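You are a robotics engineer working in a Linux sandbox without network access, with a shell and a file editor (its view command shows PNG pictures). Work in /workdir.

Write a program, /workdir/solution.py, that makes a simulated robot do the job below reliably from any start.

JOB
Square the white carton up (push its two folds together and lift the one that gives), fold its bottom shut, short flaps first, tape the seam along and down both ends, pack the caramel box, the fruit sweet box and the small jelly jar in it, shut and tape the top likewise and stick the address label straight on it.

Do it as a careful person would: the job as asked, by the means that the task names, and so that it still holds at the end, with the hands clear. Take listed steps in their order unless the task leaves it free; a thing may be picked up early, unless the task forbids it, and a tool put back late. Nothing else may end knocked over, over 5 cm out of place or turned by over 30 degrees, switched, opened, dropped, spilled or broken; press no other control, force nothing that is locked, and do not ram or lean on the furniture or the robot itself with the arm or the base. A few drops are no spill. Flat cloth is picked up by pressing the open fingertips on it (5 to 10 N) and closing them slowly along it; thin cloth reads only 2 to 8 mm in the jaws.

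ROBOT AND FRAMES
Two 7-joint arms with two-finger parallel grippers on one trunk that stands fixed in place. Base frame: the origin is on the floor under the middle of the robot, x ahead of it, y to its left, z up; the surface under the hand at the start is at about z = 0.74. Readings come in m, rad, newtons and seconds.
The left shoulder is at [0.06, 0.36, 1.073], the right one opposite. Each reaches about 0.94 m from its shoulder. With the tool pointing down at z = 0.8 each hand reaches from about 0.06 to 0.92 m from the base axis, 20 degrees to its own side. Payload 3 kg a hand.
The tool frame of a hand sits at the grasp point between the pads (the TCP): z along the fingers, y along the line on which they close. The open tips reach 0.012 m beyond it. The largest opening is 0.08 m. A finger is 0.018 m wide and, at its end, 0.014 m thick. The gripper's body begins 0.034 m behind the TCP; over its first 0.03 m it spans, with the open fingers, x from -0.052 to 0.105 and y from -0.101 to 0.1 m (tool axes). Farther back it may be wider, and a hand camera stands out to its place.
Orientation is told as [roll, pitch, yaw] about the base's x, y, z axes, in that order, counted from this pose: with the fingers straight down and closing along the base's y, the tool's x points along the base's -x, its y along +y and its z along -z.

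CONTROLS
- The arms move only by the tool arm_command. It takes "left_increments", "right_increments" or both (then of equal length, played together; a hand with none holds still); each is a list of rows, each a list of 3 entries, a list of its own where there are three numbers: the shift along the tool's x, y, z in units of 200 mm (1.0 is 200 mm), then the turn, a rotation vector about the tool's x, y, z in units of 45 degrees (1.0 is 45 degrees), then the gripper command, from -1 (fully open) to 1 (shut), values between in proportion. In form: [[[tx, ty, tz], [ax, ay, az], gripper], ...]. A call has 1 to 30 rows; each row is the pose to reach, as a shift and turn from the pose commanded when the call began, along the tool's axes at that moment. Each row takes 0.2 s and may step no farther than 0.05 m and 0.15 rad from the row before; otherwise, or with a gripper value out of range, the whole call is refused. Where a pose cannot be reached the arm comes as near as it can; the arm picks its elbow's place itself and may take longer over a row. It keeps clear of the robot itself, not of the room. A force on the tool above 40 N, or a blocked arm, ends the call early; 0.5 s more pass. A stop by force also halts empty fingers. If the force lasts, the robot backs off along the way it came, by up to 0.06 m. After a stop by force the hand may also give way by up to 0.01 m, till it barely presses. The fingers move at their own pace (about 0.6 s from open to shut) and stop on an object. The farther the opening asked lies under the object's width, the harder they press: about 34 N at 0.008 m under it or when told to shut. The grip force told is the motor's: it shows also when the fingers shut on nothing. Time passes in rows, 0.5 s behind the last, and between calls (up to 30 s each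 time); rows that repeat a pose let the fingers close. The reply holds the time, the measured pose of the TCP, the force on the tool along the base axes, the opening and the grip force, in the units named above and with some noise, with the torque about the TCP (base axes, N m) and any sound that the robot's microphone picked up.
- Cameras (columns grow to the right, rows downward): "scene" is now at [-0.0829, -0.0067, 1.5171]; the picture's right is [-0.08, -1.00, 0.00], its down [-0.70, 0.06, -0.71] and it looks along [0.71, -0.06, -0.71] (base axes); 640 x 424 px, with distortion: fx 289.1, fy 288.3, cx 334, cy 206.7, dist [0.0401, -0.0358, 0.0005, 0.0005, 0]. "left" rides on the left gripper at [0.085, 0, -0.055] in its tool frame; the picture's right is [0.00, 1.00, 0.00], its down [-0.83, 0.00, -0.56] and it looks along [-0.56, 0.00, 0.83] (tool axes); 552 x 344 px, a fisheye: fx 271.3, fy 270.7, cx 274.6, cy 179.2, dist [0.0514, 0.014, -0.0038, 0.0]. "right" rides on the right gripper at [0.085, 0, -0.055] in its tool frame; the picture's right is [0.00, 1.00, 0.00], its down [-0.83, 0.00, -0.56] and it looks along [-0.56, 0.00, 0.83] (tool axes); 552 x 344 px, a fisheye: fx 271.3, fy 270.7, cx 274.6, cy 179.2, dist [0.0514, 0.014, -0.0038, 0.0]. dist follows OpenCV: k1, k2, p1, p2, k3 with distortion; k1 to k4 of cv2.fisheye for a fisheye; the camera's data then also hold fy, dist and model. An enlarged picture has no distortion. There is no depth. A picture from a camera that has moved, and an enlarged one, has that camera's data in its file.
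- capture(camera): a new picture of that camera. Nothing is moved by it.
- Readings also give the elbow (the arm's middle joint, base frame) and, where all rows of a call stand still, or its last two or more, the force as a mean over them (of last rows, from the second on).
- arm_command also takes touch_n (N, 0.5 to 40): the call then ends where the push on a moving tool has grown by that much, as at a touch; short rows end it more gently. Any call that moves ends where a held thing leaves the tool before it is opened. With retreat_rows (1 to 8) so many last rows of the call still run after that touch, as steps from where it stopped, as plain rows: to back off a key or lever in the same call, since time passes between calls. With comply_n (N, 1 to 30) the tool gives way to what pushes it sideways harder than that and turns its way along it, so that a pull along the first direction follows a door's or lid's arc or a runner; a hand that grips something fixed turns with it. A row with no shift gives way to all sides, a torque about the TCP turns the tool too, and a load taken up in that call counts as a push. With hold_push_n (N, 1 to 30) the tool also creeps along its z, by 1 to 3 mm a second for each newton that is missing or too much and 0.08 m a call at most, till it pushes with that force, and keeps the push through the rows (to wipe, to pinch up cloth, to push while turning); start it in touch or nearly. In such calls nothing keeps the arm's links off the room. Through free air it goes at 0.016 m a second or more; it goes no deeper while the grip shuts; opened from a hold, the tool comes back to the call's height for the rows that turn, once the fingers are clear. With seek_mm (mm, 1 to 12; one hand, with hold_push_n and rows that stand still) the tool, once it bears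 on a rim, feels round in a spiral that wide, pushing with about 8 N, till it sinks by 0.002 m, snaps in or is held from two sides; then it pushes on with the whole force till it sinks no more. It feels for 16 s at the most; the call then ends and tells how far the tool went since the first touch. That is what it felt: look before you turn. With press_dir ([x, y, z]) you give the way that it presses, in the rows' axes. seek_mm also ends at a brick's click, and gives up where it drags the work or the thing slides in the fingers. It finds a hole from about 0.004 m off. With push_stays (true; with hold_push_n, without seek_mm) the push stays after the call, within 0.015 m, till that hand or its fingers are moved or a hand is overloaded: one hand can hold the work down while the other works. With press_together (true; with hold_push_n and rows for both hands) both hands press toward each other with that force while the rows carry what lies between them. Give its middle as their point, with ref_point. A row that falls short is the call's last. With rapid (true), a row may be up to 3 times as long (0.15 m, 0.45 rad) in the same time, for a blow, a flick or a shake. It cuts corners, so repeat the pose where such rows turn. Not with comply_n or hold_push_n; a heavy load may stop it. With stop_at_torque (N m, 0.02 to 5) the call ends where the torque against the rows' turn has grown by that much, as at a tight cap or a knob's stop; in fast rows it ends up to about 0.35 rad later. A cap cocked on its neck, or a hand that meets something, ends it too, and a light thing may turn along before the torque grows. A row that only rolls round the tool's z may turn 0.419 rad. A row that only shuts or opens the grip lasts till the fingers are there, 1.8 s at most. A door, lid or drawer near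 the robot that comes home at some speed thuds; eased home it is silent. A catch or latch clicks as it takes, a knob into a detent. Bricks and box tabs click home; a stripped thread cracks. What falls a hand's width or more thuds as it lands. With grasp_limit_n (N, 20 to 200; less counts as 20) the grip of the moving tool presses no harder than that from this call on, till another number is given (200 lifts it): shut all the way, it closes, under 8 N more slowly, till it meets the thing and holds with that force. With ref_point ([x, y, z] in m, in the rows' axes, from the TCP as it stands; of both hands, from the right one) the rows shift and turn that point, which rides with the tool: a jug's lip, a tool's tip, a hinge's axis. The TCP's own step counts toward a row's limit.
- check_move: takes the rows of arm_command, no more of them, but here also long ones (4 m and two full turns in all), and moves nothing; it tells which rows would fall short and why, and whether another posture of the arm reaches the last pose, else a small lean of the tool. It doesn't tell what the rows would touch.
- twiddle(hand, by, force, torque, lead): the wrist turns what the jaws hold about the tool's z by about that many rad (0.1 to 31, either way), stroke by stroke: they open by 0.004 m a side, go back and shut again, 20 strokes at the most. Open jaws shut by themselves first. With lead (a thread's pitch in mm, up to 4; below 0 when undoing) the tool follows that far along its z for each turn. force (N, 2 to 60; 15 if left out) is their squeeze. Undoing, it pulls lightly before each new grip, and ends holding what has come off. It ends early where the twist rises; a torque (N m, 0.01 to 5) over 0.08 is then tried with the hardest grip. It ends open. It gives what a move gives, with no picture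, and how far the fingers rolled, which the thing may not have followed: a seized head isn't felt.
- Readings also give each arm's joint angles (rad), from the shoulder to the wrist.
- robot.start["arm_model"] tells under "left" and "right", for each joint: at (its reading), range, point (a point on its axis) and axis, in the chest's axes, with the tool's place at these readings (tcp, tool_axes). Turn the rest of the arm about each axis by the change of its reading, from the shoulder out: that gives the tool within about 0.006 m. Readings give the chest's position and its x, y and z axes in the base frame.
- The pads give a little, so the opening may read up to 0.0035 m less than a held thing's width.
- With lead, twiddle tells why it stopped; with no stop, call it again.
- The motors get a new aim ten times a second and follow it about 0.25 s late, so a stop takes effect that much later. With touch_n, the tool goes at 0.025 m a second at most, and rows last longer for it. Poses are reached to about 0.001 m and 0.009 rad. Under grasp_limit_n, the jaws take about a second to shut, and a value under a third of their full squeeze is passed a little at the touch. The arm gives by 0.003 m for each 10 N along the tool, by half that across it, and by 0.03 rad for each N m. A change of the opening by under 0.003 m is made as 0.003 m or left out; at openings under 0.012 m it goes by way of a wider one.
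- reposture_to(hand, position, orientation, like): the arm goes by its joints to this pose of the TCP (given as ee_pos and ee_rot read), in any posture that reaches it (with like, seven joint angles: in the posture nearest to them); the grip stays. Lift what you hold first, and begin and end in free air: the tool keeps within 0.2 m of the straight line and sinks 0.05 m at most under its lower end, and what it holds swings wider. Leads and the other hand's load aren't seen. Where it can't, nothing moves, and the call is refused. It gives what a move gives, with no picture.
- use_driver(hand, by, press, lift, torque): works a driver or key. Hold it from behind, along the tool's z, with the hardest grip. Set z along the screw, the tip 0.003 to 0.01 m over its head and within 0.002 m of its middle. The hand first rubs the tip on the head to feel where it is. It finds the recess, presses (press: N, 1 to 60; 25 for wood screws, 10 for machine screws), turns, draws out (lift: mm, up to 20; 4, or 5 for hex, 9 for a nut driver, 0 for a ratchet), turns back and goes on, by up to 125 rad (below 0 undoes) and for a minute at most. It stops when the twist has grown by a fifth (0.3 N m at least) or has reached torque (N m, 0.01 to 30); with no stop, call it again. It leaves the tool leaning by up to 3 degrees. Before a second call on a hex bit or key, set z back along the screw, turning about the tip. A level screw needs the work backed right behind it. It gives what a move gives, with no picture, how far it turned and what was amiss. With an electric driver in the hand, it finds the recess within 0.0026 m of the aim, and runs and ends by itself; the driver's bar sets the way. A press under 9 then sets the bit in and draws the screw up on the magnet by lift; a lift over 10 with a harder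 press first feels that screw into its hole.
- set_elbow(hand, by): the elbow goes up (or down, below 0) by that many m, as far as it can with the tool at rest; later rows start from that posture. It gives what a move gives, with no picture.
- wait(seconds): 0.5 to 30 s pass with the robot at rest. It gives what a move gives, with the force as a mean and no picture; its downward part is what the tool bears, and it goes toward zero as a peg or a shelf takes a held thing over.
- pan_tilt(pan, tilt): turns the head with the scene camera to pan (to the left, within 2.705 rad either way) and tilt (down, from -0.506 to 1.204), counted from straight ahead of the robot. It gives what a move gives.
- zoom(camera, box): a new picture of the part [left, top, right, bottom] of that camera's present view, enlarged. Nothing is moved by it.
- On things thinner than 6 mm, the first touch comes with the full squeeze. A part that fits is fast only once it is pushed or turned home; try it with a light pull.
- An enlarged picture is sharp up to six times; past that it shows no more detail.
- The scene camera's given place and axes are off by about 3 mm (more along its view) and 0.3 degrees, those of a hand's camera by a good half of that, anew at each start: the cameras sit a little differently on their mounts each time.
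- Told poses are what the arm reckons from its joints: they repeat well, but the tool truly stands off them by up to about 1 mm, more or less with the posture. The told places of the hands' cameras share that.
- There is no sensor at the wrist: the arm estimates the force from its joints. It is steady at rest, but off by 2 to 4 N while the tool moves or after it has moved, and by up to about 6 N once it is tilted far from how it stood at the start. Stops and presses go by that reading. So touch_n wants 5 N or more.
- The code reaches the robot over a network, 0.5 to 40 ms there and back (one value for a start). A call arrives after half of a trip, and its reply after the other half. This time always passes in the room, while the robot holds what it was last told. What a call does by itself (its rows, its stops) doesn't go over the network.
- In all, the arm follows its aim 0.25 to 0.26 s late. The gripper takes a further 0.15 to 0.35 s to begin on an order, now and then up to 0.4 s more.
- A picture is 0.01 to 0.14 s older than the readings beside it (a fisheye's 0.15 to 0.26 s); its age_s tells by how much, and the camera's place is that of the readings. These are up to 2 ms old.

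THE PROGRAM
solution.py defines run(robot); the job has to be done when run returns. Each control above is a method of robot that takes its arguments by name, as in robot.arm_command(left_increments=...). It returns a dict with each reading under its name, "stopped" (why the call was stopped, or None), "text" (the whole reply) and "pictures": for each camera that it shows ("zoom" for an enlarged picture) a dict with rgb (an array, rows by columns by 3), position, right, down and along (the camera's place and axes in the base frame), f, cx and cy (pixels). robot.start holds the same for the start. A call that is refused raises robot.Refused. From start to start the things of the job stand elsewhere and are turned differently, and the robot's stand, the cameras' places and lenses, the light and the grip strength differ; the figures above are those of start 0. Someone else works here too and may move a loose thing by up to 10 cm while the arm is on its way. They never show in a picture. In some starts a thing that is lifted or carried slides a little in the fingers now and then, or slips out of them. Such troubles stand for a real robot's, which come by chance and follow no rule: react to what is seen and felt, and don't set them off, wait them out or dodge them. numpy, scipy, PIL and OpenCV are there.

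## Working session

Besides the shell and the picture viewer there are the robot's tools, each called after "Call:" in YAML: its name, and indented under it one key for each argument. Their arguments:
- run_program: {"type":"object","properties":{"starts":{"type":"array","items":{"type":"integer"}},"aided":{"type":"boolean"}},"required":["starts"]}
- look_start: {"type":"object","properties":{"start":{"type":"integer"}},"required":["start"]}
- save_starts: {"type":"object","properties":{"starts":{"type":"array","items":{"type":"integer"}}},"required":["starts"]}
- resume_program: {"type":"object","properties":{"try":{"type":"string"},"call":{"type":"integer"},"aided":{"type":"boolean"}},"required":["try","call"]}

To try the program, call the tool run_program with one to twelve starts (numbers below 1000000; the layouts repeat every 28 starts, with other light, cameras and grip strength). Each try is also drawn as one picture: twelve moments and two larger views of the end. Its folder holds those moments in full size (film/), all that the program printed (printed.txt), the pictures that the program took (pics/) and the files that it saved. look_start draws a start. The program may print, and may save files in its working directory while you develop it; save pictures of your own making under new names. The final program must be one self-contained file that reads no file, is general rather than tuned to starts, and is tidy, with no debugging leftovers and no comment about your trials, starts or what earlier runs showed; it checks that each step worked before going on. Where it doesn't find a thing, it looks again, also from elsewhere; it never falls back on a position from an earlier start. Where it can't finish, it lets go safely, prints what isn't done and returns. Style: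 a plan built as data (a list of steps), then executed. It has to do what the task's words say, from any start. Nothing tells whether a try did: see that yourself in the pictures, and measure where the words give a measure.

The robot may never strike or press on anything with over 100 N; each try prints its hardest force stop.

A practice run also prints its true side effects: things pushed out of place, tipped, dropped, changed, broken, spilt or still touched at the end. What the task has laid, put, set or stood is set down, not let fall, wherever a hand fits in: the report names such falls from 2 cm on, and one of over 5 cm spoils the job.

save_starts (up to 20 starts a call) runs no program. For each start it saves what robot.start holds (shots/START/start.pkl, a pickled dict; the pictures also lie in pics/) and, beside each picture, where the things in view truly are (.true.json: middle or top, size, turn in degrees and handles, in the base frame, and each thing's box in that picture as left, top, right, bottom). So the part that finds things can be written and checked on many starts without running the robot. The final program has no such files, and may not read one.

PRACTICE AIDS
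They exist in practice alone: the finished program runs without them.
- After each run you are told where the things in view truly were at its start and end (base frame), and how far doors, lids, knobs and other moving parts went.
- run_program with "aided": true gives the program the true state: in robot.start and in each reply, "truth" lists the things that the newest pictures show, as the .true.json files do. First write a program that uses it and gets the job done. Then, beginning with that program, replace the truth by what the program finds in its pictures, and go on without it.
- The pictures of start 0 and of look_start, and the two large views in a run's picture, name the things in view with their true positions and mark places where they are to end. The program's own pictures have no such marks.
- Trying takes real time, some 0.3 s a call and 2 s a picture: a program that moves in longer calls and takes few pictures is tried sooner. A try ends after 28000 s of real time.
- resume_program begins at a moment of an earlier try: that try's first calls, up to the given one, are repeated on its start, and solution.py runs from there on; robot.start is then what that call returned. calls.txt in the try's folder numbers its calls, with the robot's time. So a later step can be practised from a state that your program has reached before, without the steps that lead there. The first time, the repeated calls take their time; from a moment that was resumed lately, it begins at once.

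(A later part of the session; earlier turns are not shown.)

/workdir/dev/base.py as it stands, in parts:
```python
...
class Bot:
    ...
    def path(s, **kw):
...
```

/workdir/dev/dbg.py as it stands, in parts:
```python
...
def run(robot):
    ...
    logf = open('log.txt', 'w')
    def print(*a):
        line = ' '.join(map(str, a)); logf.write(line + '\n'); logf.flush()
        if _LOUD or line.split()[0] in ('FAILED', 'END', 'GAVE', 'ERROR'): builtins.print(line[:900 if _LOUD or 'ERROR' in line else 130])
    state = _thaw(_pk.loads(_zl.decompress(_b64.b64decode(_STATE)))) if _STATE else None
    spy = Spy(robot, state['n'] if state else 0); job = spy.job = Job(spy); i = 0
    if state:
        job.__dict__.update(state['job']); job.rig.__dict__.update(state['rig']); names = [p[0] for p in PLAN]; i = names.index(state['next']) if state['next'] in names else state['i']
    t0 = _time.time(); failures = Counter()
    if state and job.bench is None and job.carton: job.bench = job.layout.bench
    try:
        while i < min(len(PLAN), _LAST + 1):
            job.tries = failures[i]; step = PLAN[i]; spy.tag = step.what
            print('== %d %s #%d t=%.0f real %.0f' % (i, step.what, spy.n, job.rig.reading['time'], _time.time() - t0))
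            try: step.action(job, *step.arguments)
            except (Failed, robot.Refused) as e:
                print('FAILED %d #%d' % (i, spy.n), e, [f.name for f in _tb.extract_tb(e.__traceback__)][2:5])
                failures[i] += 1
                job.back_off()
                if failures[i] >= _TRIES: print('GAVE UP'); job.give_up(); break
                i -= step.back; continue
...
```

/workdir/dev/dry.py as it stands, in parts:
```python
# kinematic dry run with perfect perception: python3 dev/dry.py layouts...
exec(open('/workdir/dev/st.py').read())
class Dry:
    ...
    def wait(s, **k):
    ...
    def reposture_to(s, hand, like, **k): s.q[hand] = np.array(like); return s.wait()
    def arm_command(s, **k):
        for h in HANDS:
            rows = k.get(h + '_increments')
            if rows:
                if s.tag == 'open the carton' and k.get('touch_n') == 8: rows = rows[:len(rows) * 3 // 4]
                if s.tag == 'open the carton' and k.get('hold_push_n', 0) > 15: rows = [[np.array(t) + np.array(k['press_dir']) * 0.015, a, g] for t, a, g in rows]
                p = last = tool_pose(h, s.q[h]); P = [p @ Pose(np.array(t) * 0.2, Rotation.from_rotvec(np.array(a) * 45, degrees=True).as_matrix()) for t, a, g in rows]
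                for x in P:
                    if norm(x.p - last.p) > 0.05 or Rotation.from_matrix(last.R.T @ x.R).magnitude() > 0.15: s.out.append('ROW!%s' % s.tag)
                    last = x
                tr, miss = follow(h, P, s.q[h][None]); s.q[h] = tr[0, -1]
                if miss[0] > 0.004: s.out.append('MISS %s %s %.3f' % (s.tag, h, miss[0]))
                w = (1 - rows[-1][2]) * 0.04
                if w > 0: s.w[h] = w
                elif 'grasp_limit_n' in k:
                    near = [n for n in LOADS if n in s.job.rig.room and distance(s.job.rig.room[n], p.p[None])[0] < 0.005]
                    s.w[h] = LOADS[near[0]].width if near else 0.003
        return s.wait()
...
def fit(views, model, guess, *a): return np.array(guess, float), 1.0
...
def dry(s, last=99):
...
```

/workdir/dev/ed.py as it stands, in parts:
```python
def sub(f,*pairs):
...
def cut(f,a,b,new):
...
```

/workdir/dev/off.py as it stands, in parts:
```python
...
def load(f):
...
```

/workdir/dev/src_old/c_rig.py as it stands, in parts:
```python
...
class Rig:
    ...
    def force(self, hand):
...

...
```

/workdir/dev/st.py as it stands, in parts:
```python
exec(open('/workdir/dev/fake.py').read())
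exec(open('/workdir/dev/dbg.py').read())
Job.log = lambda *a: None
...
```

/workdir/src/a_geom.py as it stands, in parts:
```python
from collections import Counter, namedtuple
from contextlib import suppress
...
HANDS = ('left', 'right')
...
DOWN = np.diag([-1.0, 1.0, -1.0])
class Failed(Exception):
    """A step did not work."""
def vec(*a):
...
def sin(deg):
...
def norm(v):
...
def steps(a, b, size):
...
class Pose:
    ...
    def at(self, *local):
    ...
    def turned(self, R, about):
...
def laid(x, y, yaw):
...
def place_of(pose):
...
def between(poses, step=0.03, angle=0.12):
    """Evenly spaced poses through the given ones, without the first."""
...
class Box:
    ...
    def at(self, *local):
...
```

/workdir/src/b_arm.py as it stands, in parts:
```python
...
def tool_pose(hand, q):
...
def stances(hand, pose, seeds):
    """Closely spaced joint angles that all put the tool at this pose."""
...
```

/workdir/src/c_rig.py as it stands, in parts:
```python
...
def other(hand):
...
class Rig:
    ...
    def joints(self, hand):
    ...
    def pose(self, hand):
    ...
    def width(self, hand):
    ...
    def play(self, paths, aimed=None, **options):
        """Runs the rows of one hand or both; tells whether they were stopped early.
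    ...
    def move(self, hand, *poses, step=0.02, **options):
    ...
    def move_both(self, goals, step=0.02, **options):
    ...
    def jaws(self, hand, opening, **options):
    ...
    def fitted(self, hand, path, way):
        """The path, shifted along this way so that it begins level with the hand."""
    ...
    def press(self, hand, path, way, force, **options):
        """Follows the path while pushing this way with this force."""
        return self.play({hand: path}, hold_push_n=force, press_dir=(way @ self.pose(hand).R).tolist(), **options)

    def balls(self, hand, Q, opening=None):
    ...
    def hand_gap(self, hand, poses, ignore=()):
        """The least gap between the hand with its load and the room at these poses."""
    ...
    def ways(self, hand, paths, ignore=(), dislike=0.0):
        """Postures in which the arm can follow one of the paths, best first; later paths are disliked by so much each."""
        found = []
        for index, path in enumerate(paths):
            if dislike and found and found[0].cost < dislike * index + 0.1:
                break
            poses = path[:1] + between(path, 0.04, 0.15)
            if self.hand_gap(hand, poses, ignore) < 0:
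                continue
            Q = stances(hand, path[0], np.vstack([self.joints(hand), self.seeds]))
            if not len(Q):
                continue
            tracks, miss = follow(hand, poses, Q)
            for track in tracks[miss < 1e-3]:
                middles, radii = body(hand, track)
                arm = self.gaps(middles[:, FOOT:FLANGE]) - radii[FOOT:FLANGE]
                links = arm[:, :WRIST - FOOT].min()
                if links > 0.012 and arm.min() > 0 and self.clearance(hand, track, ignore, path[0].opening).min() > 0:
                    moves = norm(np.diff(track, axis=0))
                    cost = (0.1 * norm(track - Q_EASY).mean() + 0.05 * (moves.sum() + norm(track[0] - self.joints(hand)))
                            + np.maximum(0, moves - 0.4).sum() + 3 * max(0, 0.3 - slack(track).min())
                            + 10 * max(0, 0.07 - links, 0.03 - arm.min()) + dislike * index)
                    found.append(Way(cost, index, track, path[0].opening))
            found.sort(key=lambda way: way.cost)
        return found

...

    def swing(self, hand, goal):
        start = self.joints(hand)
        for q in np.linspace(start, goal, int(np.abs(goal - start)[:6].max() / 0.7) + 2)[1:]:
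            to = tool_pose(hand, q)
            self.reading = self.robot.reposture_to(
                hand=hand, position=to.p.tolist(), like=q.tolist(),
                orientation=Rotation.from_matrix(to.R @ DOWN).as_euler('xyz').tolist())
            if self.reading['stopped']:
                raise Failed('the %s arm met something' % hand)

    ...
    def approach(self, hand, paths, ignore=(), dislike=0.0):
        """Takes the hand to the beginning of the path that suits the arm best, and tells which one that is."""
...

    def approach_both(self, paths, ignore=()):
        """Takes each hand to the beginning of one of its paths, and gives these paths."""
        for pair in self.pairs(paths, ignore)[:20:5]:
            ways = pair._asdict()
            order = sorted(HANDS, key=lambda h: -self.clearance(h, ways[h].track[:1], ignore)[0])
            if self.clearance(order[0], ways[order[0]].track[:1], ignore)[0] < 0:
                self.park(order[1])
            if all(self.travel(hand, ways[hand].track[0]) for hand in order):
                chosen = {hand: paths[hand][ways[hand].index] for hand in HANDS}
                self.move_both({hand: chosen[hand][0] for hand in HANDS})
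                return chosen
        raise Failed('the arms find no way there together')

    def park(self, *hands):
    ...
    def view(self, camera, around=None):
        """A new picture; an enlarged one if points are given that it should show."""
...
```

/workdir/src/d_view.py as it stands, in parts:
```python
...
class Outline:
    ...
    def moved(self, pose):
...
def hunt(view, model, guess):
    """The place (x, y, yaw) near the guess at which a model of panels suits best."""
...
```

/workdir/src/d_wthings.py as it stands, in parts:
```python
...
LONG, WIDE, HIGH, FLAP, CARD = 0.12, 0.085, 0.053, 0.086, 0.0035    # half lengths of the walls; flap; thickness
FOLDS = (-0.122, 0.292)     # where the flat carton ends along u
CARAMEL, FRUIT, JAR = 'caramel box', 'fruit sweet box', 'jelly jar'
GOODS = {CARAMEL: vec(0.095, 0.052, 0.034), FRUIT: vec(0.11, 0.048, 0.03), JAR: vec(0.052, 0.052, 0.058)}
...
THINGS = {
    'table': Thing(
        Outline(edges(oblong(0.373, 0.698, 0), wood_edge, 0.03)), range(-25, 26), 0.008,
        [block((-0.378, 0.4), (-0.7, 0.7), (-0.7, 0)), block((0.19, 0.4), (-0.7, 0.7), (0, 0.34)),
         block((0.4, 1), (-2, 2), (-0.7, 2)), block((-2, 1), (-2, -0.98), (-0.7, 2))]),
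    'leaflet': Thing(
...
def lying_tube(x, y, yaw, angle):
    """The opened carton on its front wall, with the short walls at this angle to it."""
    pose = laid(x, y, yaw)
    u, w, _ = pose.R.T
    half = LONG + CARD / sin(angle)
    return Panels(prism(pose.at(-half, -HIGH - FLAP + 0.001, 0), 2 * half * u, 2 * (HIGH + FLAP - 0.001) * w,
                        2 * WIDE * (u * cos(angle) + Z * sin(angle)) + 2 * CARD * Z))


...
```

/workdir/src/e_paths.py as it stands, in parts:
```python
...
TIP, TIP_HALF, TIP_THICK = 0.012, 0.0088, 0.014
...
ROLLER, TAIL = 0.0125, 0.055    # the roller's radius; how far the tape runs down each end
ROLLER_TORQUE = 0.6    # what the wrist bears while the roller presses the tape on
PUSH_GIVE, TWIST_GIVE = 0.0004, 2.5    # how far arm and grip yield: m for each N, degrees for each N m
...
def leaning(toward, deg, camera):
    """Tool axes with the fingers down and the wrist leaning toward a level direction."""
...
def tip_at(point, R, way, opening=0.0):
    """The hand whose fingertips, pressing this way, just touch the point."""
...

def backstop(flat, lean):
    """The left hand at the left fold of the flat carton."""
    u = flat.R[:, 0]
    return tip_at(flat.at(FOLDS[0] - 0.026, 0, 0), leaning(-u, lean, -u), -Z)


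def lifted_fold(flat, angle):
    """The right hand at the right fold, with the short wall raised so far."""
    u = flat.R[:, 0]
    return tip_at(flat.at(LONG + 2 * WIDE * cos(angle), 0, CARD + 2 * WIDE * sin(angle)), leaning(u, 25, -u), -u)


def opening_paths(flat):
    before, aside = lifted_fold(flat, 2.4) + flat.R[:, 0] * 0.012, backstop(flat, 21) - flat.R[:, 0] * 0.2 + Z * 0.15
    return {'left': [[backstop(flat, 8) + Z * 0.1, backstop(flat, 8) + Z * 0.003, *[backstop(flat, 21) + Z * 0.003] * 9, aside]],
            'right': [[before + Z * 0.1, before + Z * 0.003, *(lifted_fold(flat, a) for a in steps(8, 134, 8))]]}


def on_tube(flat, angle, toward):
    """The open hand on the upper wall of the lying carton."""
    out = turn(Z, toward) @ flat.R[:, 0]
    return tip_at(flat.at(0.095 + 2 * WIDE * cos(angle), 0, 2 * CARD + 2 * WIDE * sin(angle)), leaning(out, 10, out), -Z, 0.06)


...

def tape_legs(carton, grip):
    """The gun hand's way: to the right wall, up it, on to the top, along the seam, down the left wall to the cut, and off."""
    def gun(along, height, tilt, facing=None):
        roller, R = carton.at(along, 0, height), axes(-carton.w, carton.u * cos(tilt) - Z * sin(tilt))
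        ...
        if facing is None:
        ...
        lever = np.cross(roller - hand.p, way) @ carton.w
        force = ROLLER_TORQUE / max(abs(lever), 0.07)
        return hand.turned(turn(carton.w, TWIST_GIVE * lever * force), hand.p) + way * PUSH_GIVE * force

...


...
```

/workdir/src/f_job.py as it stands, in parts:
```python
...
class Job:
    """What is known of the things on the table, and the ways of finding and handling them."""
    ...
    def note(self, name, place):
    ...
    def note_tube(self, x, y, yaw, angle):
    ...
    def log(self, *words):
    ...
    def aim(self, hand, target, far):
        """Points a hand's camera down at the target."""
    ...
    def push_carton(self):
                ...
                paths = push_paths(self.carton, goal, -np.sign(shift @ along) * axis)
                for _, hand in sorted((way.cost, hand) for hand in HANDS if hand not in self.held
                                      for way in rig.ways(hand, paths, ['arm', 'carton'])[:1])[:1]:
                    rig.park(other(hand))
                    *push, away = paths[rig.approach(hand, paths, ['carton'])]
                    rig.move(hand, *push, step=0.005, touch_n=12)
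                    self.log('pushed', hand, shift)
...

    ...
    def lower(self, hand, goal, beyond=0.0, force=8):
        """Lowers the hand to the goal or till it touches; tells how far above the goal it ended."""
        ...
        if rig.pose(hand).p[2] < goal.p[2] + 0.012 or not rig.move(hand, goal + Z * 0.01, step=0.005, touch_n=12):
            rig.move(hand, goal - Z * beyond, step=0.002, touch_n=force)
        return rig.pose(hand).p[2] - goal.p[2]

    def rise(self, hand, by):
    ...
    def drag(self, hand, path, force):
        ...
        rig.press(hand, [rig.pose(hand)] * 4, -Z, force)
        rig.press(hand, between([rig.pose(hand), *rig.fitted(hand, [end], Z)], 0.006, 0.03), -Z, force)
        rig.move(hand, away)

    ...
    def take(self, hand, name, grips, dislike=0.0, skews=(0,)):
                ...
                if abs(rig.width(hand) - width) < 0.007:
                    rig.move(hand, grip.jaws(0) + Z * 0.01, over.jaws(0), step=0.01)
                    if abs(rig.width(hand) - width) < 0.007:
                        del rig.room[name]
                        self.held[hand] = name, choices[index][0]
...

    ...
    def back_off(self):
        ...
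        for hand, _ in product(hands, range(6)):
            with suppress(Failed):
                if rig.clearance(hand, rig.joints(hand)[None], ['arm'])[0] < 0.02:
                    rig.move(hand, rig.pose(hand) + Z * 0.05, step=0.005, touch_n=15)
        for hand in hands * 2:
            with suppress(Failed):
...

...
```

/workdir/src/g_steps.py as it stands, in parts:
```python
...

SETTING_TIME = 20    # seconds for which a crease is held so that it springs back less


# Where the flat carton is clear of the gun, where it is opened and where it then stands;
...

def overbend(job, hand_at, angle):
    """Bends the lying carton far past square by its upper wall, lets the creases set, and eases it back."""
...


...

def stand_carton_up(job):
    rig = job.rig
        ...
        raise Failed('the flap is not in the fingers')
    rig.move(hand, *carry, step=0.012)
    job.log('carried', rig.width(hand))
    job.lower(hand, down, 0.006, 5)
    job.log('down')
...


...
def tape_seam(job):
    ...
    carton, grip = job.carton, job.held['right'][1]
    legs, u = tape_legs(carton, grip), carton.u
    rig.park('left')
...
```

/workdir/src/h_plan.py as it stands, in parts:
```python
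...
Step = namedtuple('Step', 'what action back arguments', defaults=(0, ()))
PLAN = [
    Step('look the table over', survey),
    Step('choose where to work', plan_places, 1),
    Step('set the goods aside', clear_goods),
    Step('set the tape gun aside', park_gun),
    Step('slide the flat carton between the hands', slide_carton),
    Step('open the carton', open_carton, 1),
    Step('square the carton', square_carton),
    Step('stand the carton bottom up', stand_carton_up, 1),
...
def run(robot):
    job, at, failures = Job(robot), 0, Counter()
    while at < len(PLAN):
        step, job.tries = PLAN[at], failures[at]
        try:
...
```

View /workdir/view/m.png

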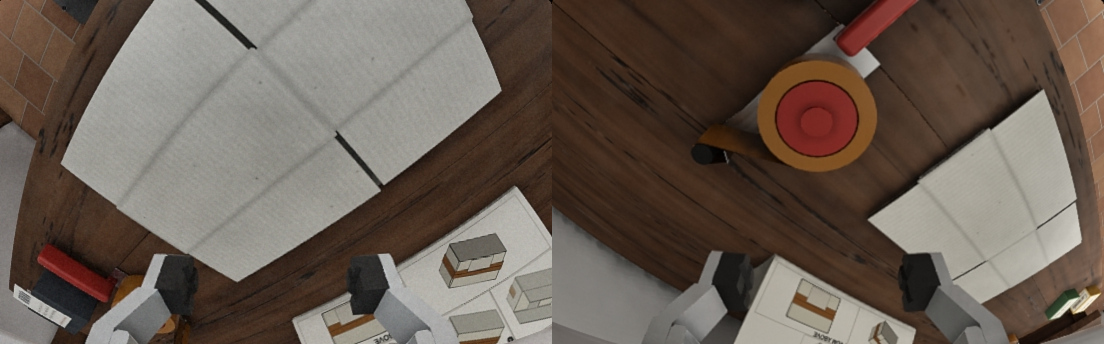

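```bash
cd /workdir && python3 - <<'P'
exec(open('dev/ed.py').read())
sub('src/c_rig.py', """        return self.play({hand: path}, hold_push_n=force, press_dir=(way @ self.pose(hand).R).tolist(), **options)
""", """        for first in range(0, len(path) - 1, 29):
            self.play({hand: self.fitted(hand, path[first:first + 30], way)},
                      hold_push_n=force, press_dir=(way @ self.pose(hand).R).tolist(), **options)
""", """Follows the path while pushing this way with this force.""", """Follows the path from where the hand is while pushing this way with this force.""",
"""            Q = stances(hand, path[0], np.vstack([self.joints(hand), self.seeds]))
""", """            tight = 60 * max(0, 0.02 - self.hand_gap(hand, poses, [*ignore, 'table']))
            Q = stances(hand, path[0], np.vstack([self.joints(hand), self.seeds]))
""", "0.03 - arm.min()) + dislike * index)", "0.03 - arm.min()) + tight + dislike * index)",
"""    def swing(self, hand, goal):
        start = self.joints(hand)
        for q in np.linspace(start, goal, int(np.abs(goal - start)[:6].max() / 0.7) + 2)[1:]:
            to = tool_pose(hand, q)
            self.reading = self.robot.reposture_to(
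                hand=hand, position=to.p.tolist(), like=q.tolist(),
                orientation=Rotation.from_matrix(to.R @ DOWN).as_euler('xyz').tolist())
""", """    def swing(self, hand, goal, stride=0.7):
        start = self.joints(hand)
        for q in np.linspace(start, goal, int(np.abs(goal - start)[:6].max() / stride) + 2)[1:]:
            to = tool_pose(hand, q)
            try:
                self.reading = self.robot.reposture_to(
                    hand=hand, position=to.p.tolist(), like=q.tolist(),
                    orientation=Rotation.from_matrix(to.R @ DOWN).as_euler('xyz').tolist())
            except self.robot.Refused:
                if stride < 0.3:
                    raise
                self.swing(hand, q, 0.2)
""", "    def approach_both(", '''    def approach_either(self, paths, ignore=(), dislike=0.0):
        """As approach, with the empty hand that suits best; gives that hand and its path."""
        rated = [(way.cost, hand) for hand in HANDS if not self.load[hand] for way in self.ways(hand, paths, ['arm', *ignore], dislike)[:1]]
        if not rated:
            raise Failed('neither arm finds a way there')
        hand = min(rated)[1]
        self.park(other(hand))
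        return hand, self.approach(hand, paths, ignore, dislike)

    def approach_both(''')
sub('src/f_job.py', """                for _, hand in sorted((way.cost, hand) for hand in HANDS if hand not in self.held
                                      for way in rig.ways(hand, paths, ['arm', 'carton'])[:1])[:1]:
                    rig.park(other(hand))
                    *push, away = paths[rig.approach(hand, paths, ['carton'])]
""", """                with suppress(Failed):
                    hand, index = rig.approach_either(paths, ['carton'])
                    *push, away = paths[index]
""", "rig.move(hand, goal - Z * beyond, step=0.002, touch_n=force)", "rig.move(hand, goal - Z * beyond, step=0.0013, touch_n=force)",
"between([rig.pose(hand), *rig.fitted(hand, [end], Z)], 0.006, 0.03)", "[start, *between([start, end], 0.006, 0.03)]",
"""                    rig.move(hand, grip.jaws(0) + Z * 0.01, over.jaws(0), step=0.01)
                    if abs(rig.width(hand) - width) < 0.007:
""", """                    lost = rig.move(hand, grip.jaws(0) + Z * 0.01, over.jaws(0), step=0.01)
                    if not lost and abs(rig.width(hand) - width) < 0.007:
""")
sub('src/d_wthings.py', "CARD / sin(angle)", "CARD / sin(max(angle, 60))")
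cut('src/e_paths.py', "def backstop(", "def lifted_fold(", '''def backstop(flat, angle):
    """The left hand at the left fold of the lying carton, leaning away once that is well open."""
    u = flat.R[:, 0]
    return tip_at(flat.at(FOLDS[0] - 0.026, 0, 0), leaning(-u, 8 if angle < 45 else 25, -u), -Z)


''')
cut('src/e_paths.py', "def opening_paths(", "def on_tube(", '''def opening_paths(flat, angle=FLAT):
    before, aside = lifted_fold(flat, angle) + flat.R[:, 0] * 0.012, backstop(flat, 90) - flat.R[:, 0] * 0.2 + Z * 0.15
    return {'left': [[backstop(flat, angle) + Z * 0.1, *(backstop(flat, a) + Z * 0.006 for a in [angle] + [90] * 9), aside]],
            'right': [[before + Z * 0.1, before + Z * 0.006, *(lifted_fold(flat, a) for a in steps(angle + 6, 134, 8))]]}


''')
sub('src/d_wthings.py', "FOLDS = (-0.122, 0.292)     # where the flat carton ends along u", "FOLDS = (-0.122, 0.292)     # where the flat carton ends along u\nFLAT = 2    # the angle of its short walls as it comes")
cut('src/g_steps.py', "def overbend(", "def stand_carton_up(", '''def overbend(job, hand, hand_at, angle):
    """Bends the lying carton far past square by its upper wall, lets the creases set, and eases it back."""
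    rig = job.rig
    rig.press(hand, [hand_at(a) for a in (angle, angle, *steps(angle, 116, 1.2))], -Z, 7)
    angle = 116
    for _ in range(4):
        if angle < 130:
            rig.play({hand: [pose - Z * 0.001 for pose in rig.fitted(hand, [hand_at(a) for a in steps(angle, 135, 1)], Z)]}, touch_n=14)
            angle = min(range(110, 136), key=lambda a: norm((hand_at(a).p - rig.pose(hand).p)[:2]))
            job.log('bent', angle, (rig.pose(hand).p - hand_at(angle).p)[2])
    rig.robot.wait(seconds=SETTING_TIME)
    rig.play({hand: rig.fitted(hand, [hand_at(a) + Z * 0.0002 * (angle - a) for a in steps(angle, 82, 1.2)], Z)})
    job.rise(hand, 0.03)


def raise_fold(job, flat, angle):
    """Pushes the folds together and lifts the right one, from this angle of the short walls to far past square."""
    rig, u = job.rig, flat.R[:, 0]
    rig.move_both({hand: paths[0][1] + Z * 0.002 for hand, paths in opening_paths(flat, angle).items()}, 0.005, touch_n=12)
    job.lower('left', backstop(flat, angle), 0.004, 6)
    rig.move('right', lifted_fold(flat, angle) + u * 0.012, step=0.004, touch_n=12)
    rig.move('right', lifted_fold(flat, angle) - u * 0.025, step=0.002, touch_n=8)
    flat = flat + u * ((rig.pose('left').at(-TIP_HALF, 0, TIP) - flat.p) @ u + LONG)

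    def arc(first, last, size):
        return [lifted_fold(flat, max(a, angle)) for a in steps(first, last, size)]

    def check(at, least, most):
        job.log('arc', at, (rig.pose('right').p - lifted_fold(flat, max(at, angle)).p) @ flat.R)
        if not least < (lifted_fold(flat, max(at, angle)).p - rig.pose('right').p) @ u < most:
            raise Failed('the fold does not rise')

    for first, last in ((1, FLAT), (FLAT, 4), (4, 7), (7, 18)):
        if last >= angle:
            rig.press('right', arc(first, last, (last - first) / 8), -u, 19 + 3 * job.tries)
            check(last, -0.004, 0.025)
    rig.play({'right': [pose - u * 0.003 for pose in arc(19, 45, 1.6)]}, touch_n=12)
    check(45, -0.015, 0.015)
    job.note_tube(*place_of(flat), 90)
    left = rig.pose('left')
    rig.move('left', left.turned(backstop(flat, 90).R @ left.R.T, left.at(TIP_HALF, 0, TIP)) + Z * 0.001)
    rig.play({'right': arc(46, 78, 1.6)})
    rig.press('right', arc(78, 86, 0.5), -Z, FIRM)
    left, onward = rig.pose('left'), rig.fitted('right', arc(86, 104, 0.7), Z)
    rig.play({'left': [left - u * out for out in np.linspace(0, 0.03, len(onward))], 'right': rig.fitted('right', onward, u)})
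    job.log('arc', 104, (rig.pose('right').p - lifted_fold(flat, 104).p) @ flat.R)
    rig.move('left', *(left - u * out + Z * up for out, up in ((0.05, 0.03), (0.09, 0.1), (0.2, 0.15))))
    overbend(job, 'right', lambda a: lifted_fold(flat, a), 104)


def open_carton(job):
    if 'tube' in job.places:
        return
    rig = job.rig
    rig.approach_both(opening_paths(laid(*job.places['flat carton'])), ['flat carton'])
    place, share = fit([rig.view(hand) for hand in HANDS], lambda *at: THINGS['flat carton'].outline.moved(laid(*at)),
                       job.places['flat carton'], vec(0.01, 0.01, 2), 0.016)
    job.log('find', 'flat carton', place, 0, share)
    if share < 0.3:
        raise Failed('the flat carton is no longer where it was')
    del rig.room['flat carton']
    job.note_tube(*place, 45)
    raise_fold(job, laid(*place), FLAT)


def sight_tube(job):
    """Measures where the opened carton lies and how far it is open."""
    rig, guess = job.rig, job.places['tube'][:3]
    for hand in HANDS:
        job.aim(hand, laid(*guess).at(0, 0, 0.12), 0.4)
    views = [rig.view(hand) for hand in HANDS]

    def best(guesses):
        return max((fit(views, lying_tube, values, vec(0.02, 0.02, 8, 10), 0.03) for values in guesses), key=lambda found: found[1])

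    values, share = best([*guess, angle] for angle in (90, 75))
    if share < 0.6:
        values, share = best([values, *([*hunt(views[0], lying_tube, [*guess, angle]), angle] for angle in (90, 70, 50, 30, 15, 4))])
    job.log('tube', values, share)
    if share < 0.4:
        raise Failed('the carton is not to be seen')
    job.note_tube(*values)
    return laid(*values[:3]), values[3]


def square_carton(job):
    rig = job.rig
    for least in (87, 85, 82, 79):
        flat, angle = sight_tube(job)
        if angle > least - 3 * job.tries:
            return
        if angle < 4:
            del job.places['tube'], rig.room['carton']
            job.note('flat carton', place_of(flat))
            raise Failed('the carton is still flat')
        if angle < 78:
            rig.approach_both(opening_paths(flat, angle), ['carton'])
            raise_fold(job, flat, angle)
            continue
        turns = (0, 180, -30, 150, 30, 210)
        hand, index = rig.approach_either([[on_tube(flat, angle, toward) + Z * 0.03, *(on_tube(flat, a, toward) for a in steps(angle, 134, 10))]
                                           for toward in turns], ['carton'], 0.05)
        job.lower(hand, on_tube(flat, angle, turns[index]), 0.002, 5)
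        rig.press(hand, [on_tube(flat, max(a, angle), turns[index]) for a in steps(angle - 8, 104, 1.2)], -Z, FIRM)
        overbend(job, hand, lambda a: on_tube(flat, a, turns[index]), 104)
    raise Failed('the carton does not stay square')


''')
sub('src/g_steps.py', "so that it springs back less\n", "so that it springs back less\nFIRM = 16    # the downward push, in N, that keeps the lying carton from sliding while it is bent\n",
"""    rig.move(hand, *carry, step=0.012)
    job.log('carried', rig.width(hand))
""", """    if rig.move(hand, *carry, step=0.012) or rig.width(hand) < 0.001:
        rig.jaws(hand, pinch.opening)
        raise Failed('the carton has slipped out of the hand')
    job.log('carried', rig.width(hand))
""", "legs, u = tape_legs(carton, grip), carton.u", "legs, u = tape_legs(carton, grip, 1 + 0.15 * job.tries), carton.u")
sub('src/e_paths.py', "def tape_legs(carton, grip):", "def tape_legs(carton, grip, effort=1.0):", "force = ROLLER_TORQUE / max(abs(lever), 0.07)", "force = effort * np.interp(abs(lever), (0.07, 0.11, 0.16), ROLLER_PUSH)",
 "ROLLER_TORQUE = 0.6    # what the wrist bears while the roller presses the tape on", "ROLLER_PUSH = (9, 6.5, 5.6)    # how hard the roller presses, in N: less the farther it is to the side of the jaws")
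sub('src/h_plan.py', "Step('square the carton', square_carton),", "Step('square the carton', square_carton, 2),", "PLAN[at], failures[at]", "PLAN[at], max(failures[at:])", "Job(robot), 0, Counter()", "Job(robot), 0, [0] * len(PLAN)")
sub('dev/dbg.py', "job.tries = failures[i];", "job.tries = max(failures[i:]);", "failures = Counter()", "failures = [0] * len(PLAN)")
sub('src/a_geom.py', "import Counter, namedtuple", "import namedtuple")
sub('dev/dry.py', "k.get('hold_push_n', 0) > 15", "k.get('hold_push_n', 0) > 17")
P
grep -n "rig.press(" src/*.py | cut -c1-150; dev/dry.sh 0 2 4 7 12 15 17 27
```

```text
src/f_job.py:176:        rig.press(hand, [rig.pose(hand)] * 4, -Z, force)
src/f_job.py:177:        rig.press(hand, [start, *between([start, end], 0.006, 0.03)], -Z, force)
src/g_steps.py:215:    rig.press(hand, [hand_at(a) for a in (angle, angle, *steps(angle, 116, 1.2))], -Z, 7)
src/g_steps.py:246:            rig.press('right', arc(first, last, (last - first) / 8), -u, 19 + 3 * job.tries)
src/g_steps.py:254:    rig.press('right', arc(78, 86, 0.5), -Z, FIRM)
src/g_steps.py:315:        rig.press(hand, [on_tube(flat, max(a, angle), turns[index]) for a in steps(angle - 8, 104, 1.2)], -Z, FIRM)
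src/g_steps.py:404:    rig.press('left', [rig.pose('left')] * 5, -Z, force, push_stays=True)
0 9.6 2.3 [0 0.13 0 ] [0.59 0.04 -57 ] [-0.02 0.02] (choose wh 17s) C F (1, 30) #414 36s
2 10.9 2.0 [-0.01 0.09 0 ] [-0.04 0.04 0 ] [0.58 0.05 -57 ] [0 0.07] [0.15 -0.2 0 ] (choose wh 18s) J C F parcel 0.1 right [0.055 0.0357 0 ] right [-0.0674 0.1037 -0 ] (1, 30) #494 41s
4 13.4 inf 13.3 1.9 [-0.01 0.05 0 ] [0.01 -0.01 0 ] [0.69 0.09 -53 ] [0 0] [0.04 -0.28 0 ] (choose wh 35s) J C (1, 30) #444 54s
7 11.0 2.2 [-0.02 0.08 0 ] [0.63 0.09 -53 ] [0.02 0.03] (choose wh 20s) J C F (1, 30) #430 42s
12 11.9 3.0 [-0.02 0.08 0 ] [-0.06 0.02 0 ] [0.61 0.09 -53 ] [-0.03 0.06] [0.17 -0.23 0 ] (choose wh 22s) J C parcel 0.12 right [0.0537 0.0405 0 ] right [-0.0874 0.116 -0 ] (1, 30) #473 45s
15 11.5 2.1 [-0.01 0.1 0 ] [0.66 0.04 -57 ] [0.03 0.06] J C F (1, 0) #433 34s
17 13.3 1.9 [-0.01 0.07 0 ] [0.68 0.05 -53 ] [0 0.04] (choose wh 17s) J C F (1, 0) #437 37s
27 12.6 inf 12.6 1.3 [-0.01 0.03 0 ] [-0.01 0.03 0 ] [0.68 0.09 -57 ] [0 0.01] [0.13 -0.16 0 ] (choose wh 28s) J C (1, 30) #423 45s
```

```bash
cd /workdir && ls && ls src dev && wc -c src/* && cat dev/mk.sh && cat dev/lg.sh && ls runs | tail -20
```

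```text
__pycache__
dev
pics
runs
shots
solution.py
src
start0
view
dev:
base.py
chk.py
dbg.py
dry.py
dry.sh
dry_stubs.py
e1.py
e_long.py
e_short.py
e_short2.py
ed.py
fake.py
g0.py
kin.py
l0.py
last.sh
lay.py
lay2.py
layouts.pkl
lg.sh
mk.sh
mont.py
off.py
offl.py
ov.py
src_old
st.py
summ.py
t_feas.py
t_hyp.py
t_hyp2.py
t_hyp3.py
t_lay.py
t_plan.py
t_see.py
top.py
v.sh

src:
a_geom.py
b_arm.py
c_rig.py
d_view.py
d_wthings.py
e_paths.py
f_job.py
g_steps.py
h_plan.py
 3866 src/a_geom.py
 5156 src/b_arm.py
13573 src/c_rig.py
10491 src/d_view.py
 5560 src/d_wthings.py
12247 src/e_paths.py
13039 src/f_job.py
28350 src/g_steps.py
 2334 src/h_plan.py
94616 total
#!/bin/bash
# mk.sh LAST [run-prefix step [extra file]] : dev build; resumes before that step of that run
cd /workdir; { cat src/[a-y]*.py dev/dbg.py; echo "_LAST = ${1:-99}"; echo "_LOUD = ${LOUD:-0}"; } > solution.py
if [ -n "$2" ] && [ "$2" != - ]; then python3 - $2 $3 <<'P'
import sys,glob,pickle,base64,zlib
d=glob.glob('runs/%s*'%sys.argv[1])[0]; b=open('%s/state%s.pkl'%(d,sys.argv[2]),'rb').read(); st=pickle.loads(b)
open('solution.py','a').write('_STATE = %r\n'%base64.b64encode(zlib.compress(b)).decode())
print('resume',d[5:],st['n'],'t',st['t'],[l for l in open(d+'/calls.txt').read().split('\n') if l.startswith('%d '%st['n'])])
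P
else echo "_STATE = None" >> solution.py; fi
[ -n "$4" ] && cat $4 >> solution.py; python3 -m py_compile solution.py
#!/bin/bash
# lg.sh RUN STEP [n-th] : the log of one step, shortened
awk -v s="$2" -v k="${3:-1}" '/^== /{on=($2==s && ++n==k)} on' /workdir/runs/$1/log.txt | sed -E 's/ (lb|rb)=[0-9]+//g; s/([^0-9])0\.([0-9])/\1.\2/g; s/\. / /g; s/\.\]/]/g; s/ tilt=\.[0-4]$//' | cut -c1-${W:-150}
054_start1
054_start2
054_start3
054_start4
055_start1
056_start0
057_start1
057_start3
057_start4
057_start8
058_start8
059_start8
060_start8
061_start8
062_start10
062_start15
062_start19
062_start2
062_start4
062_start7
```

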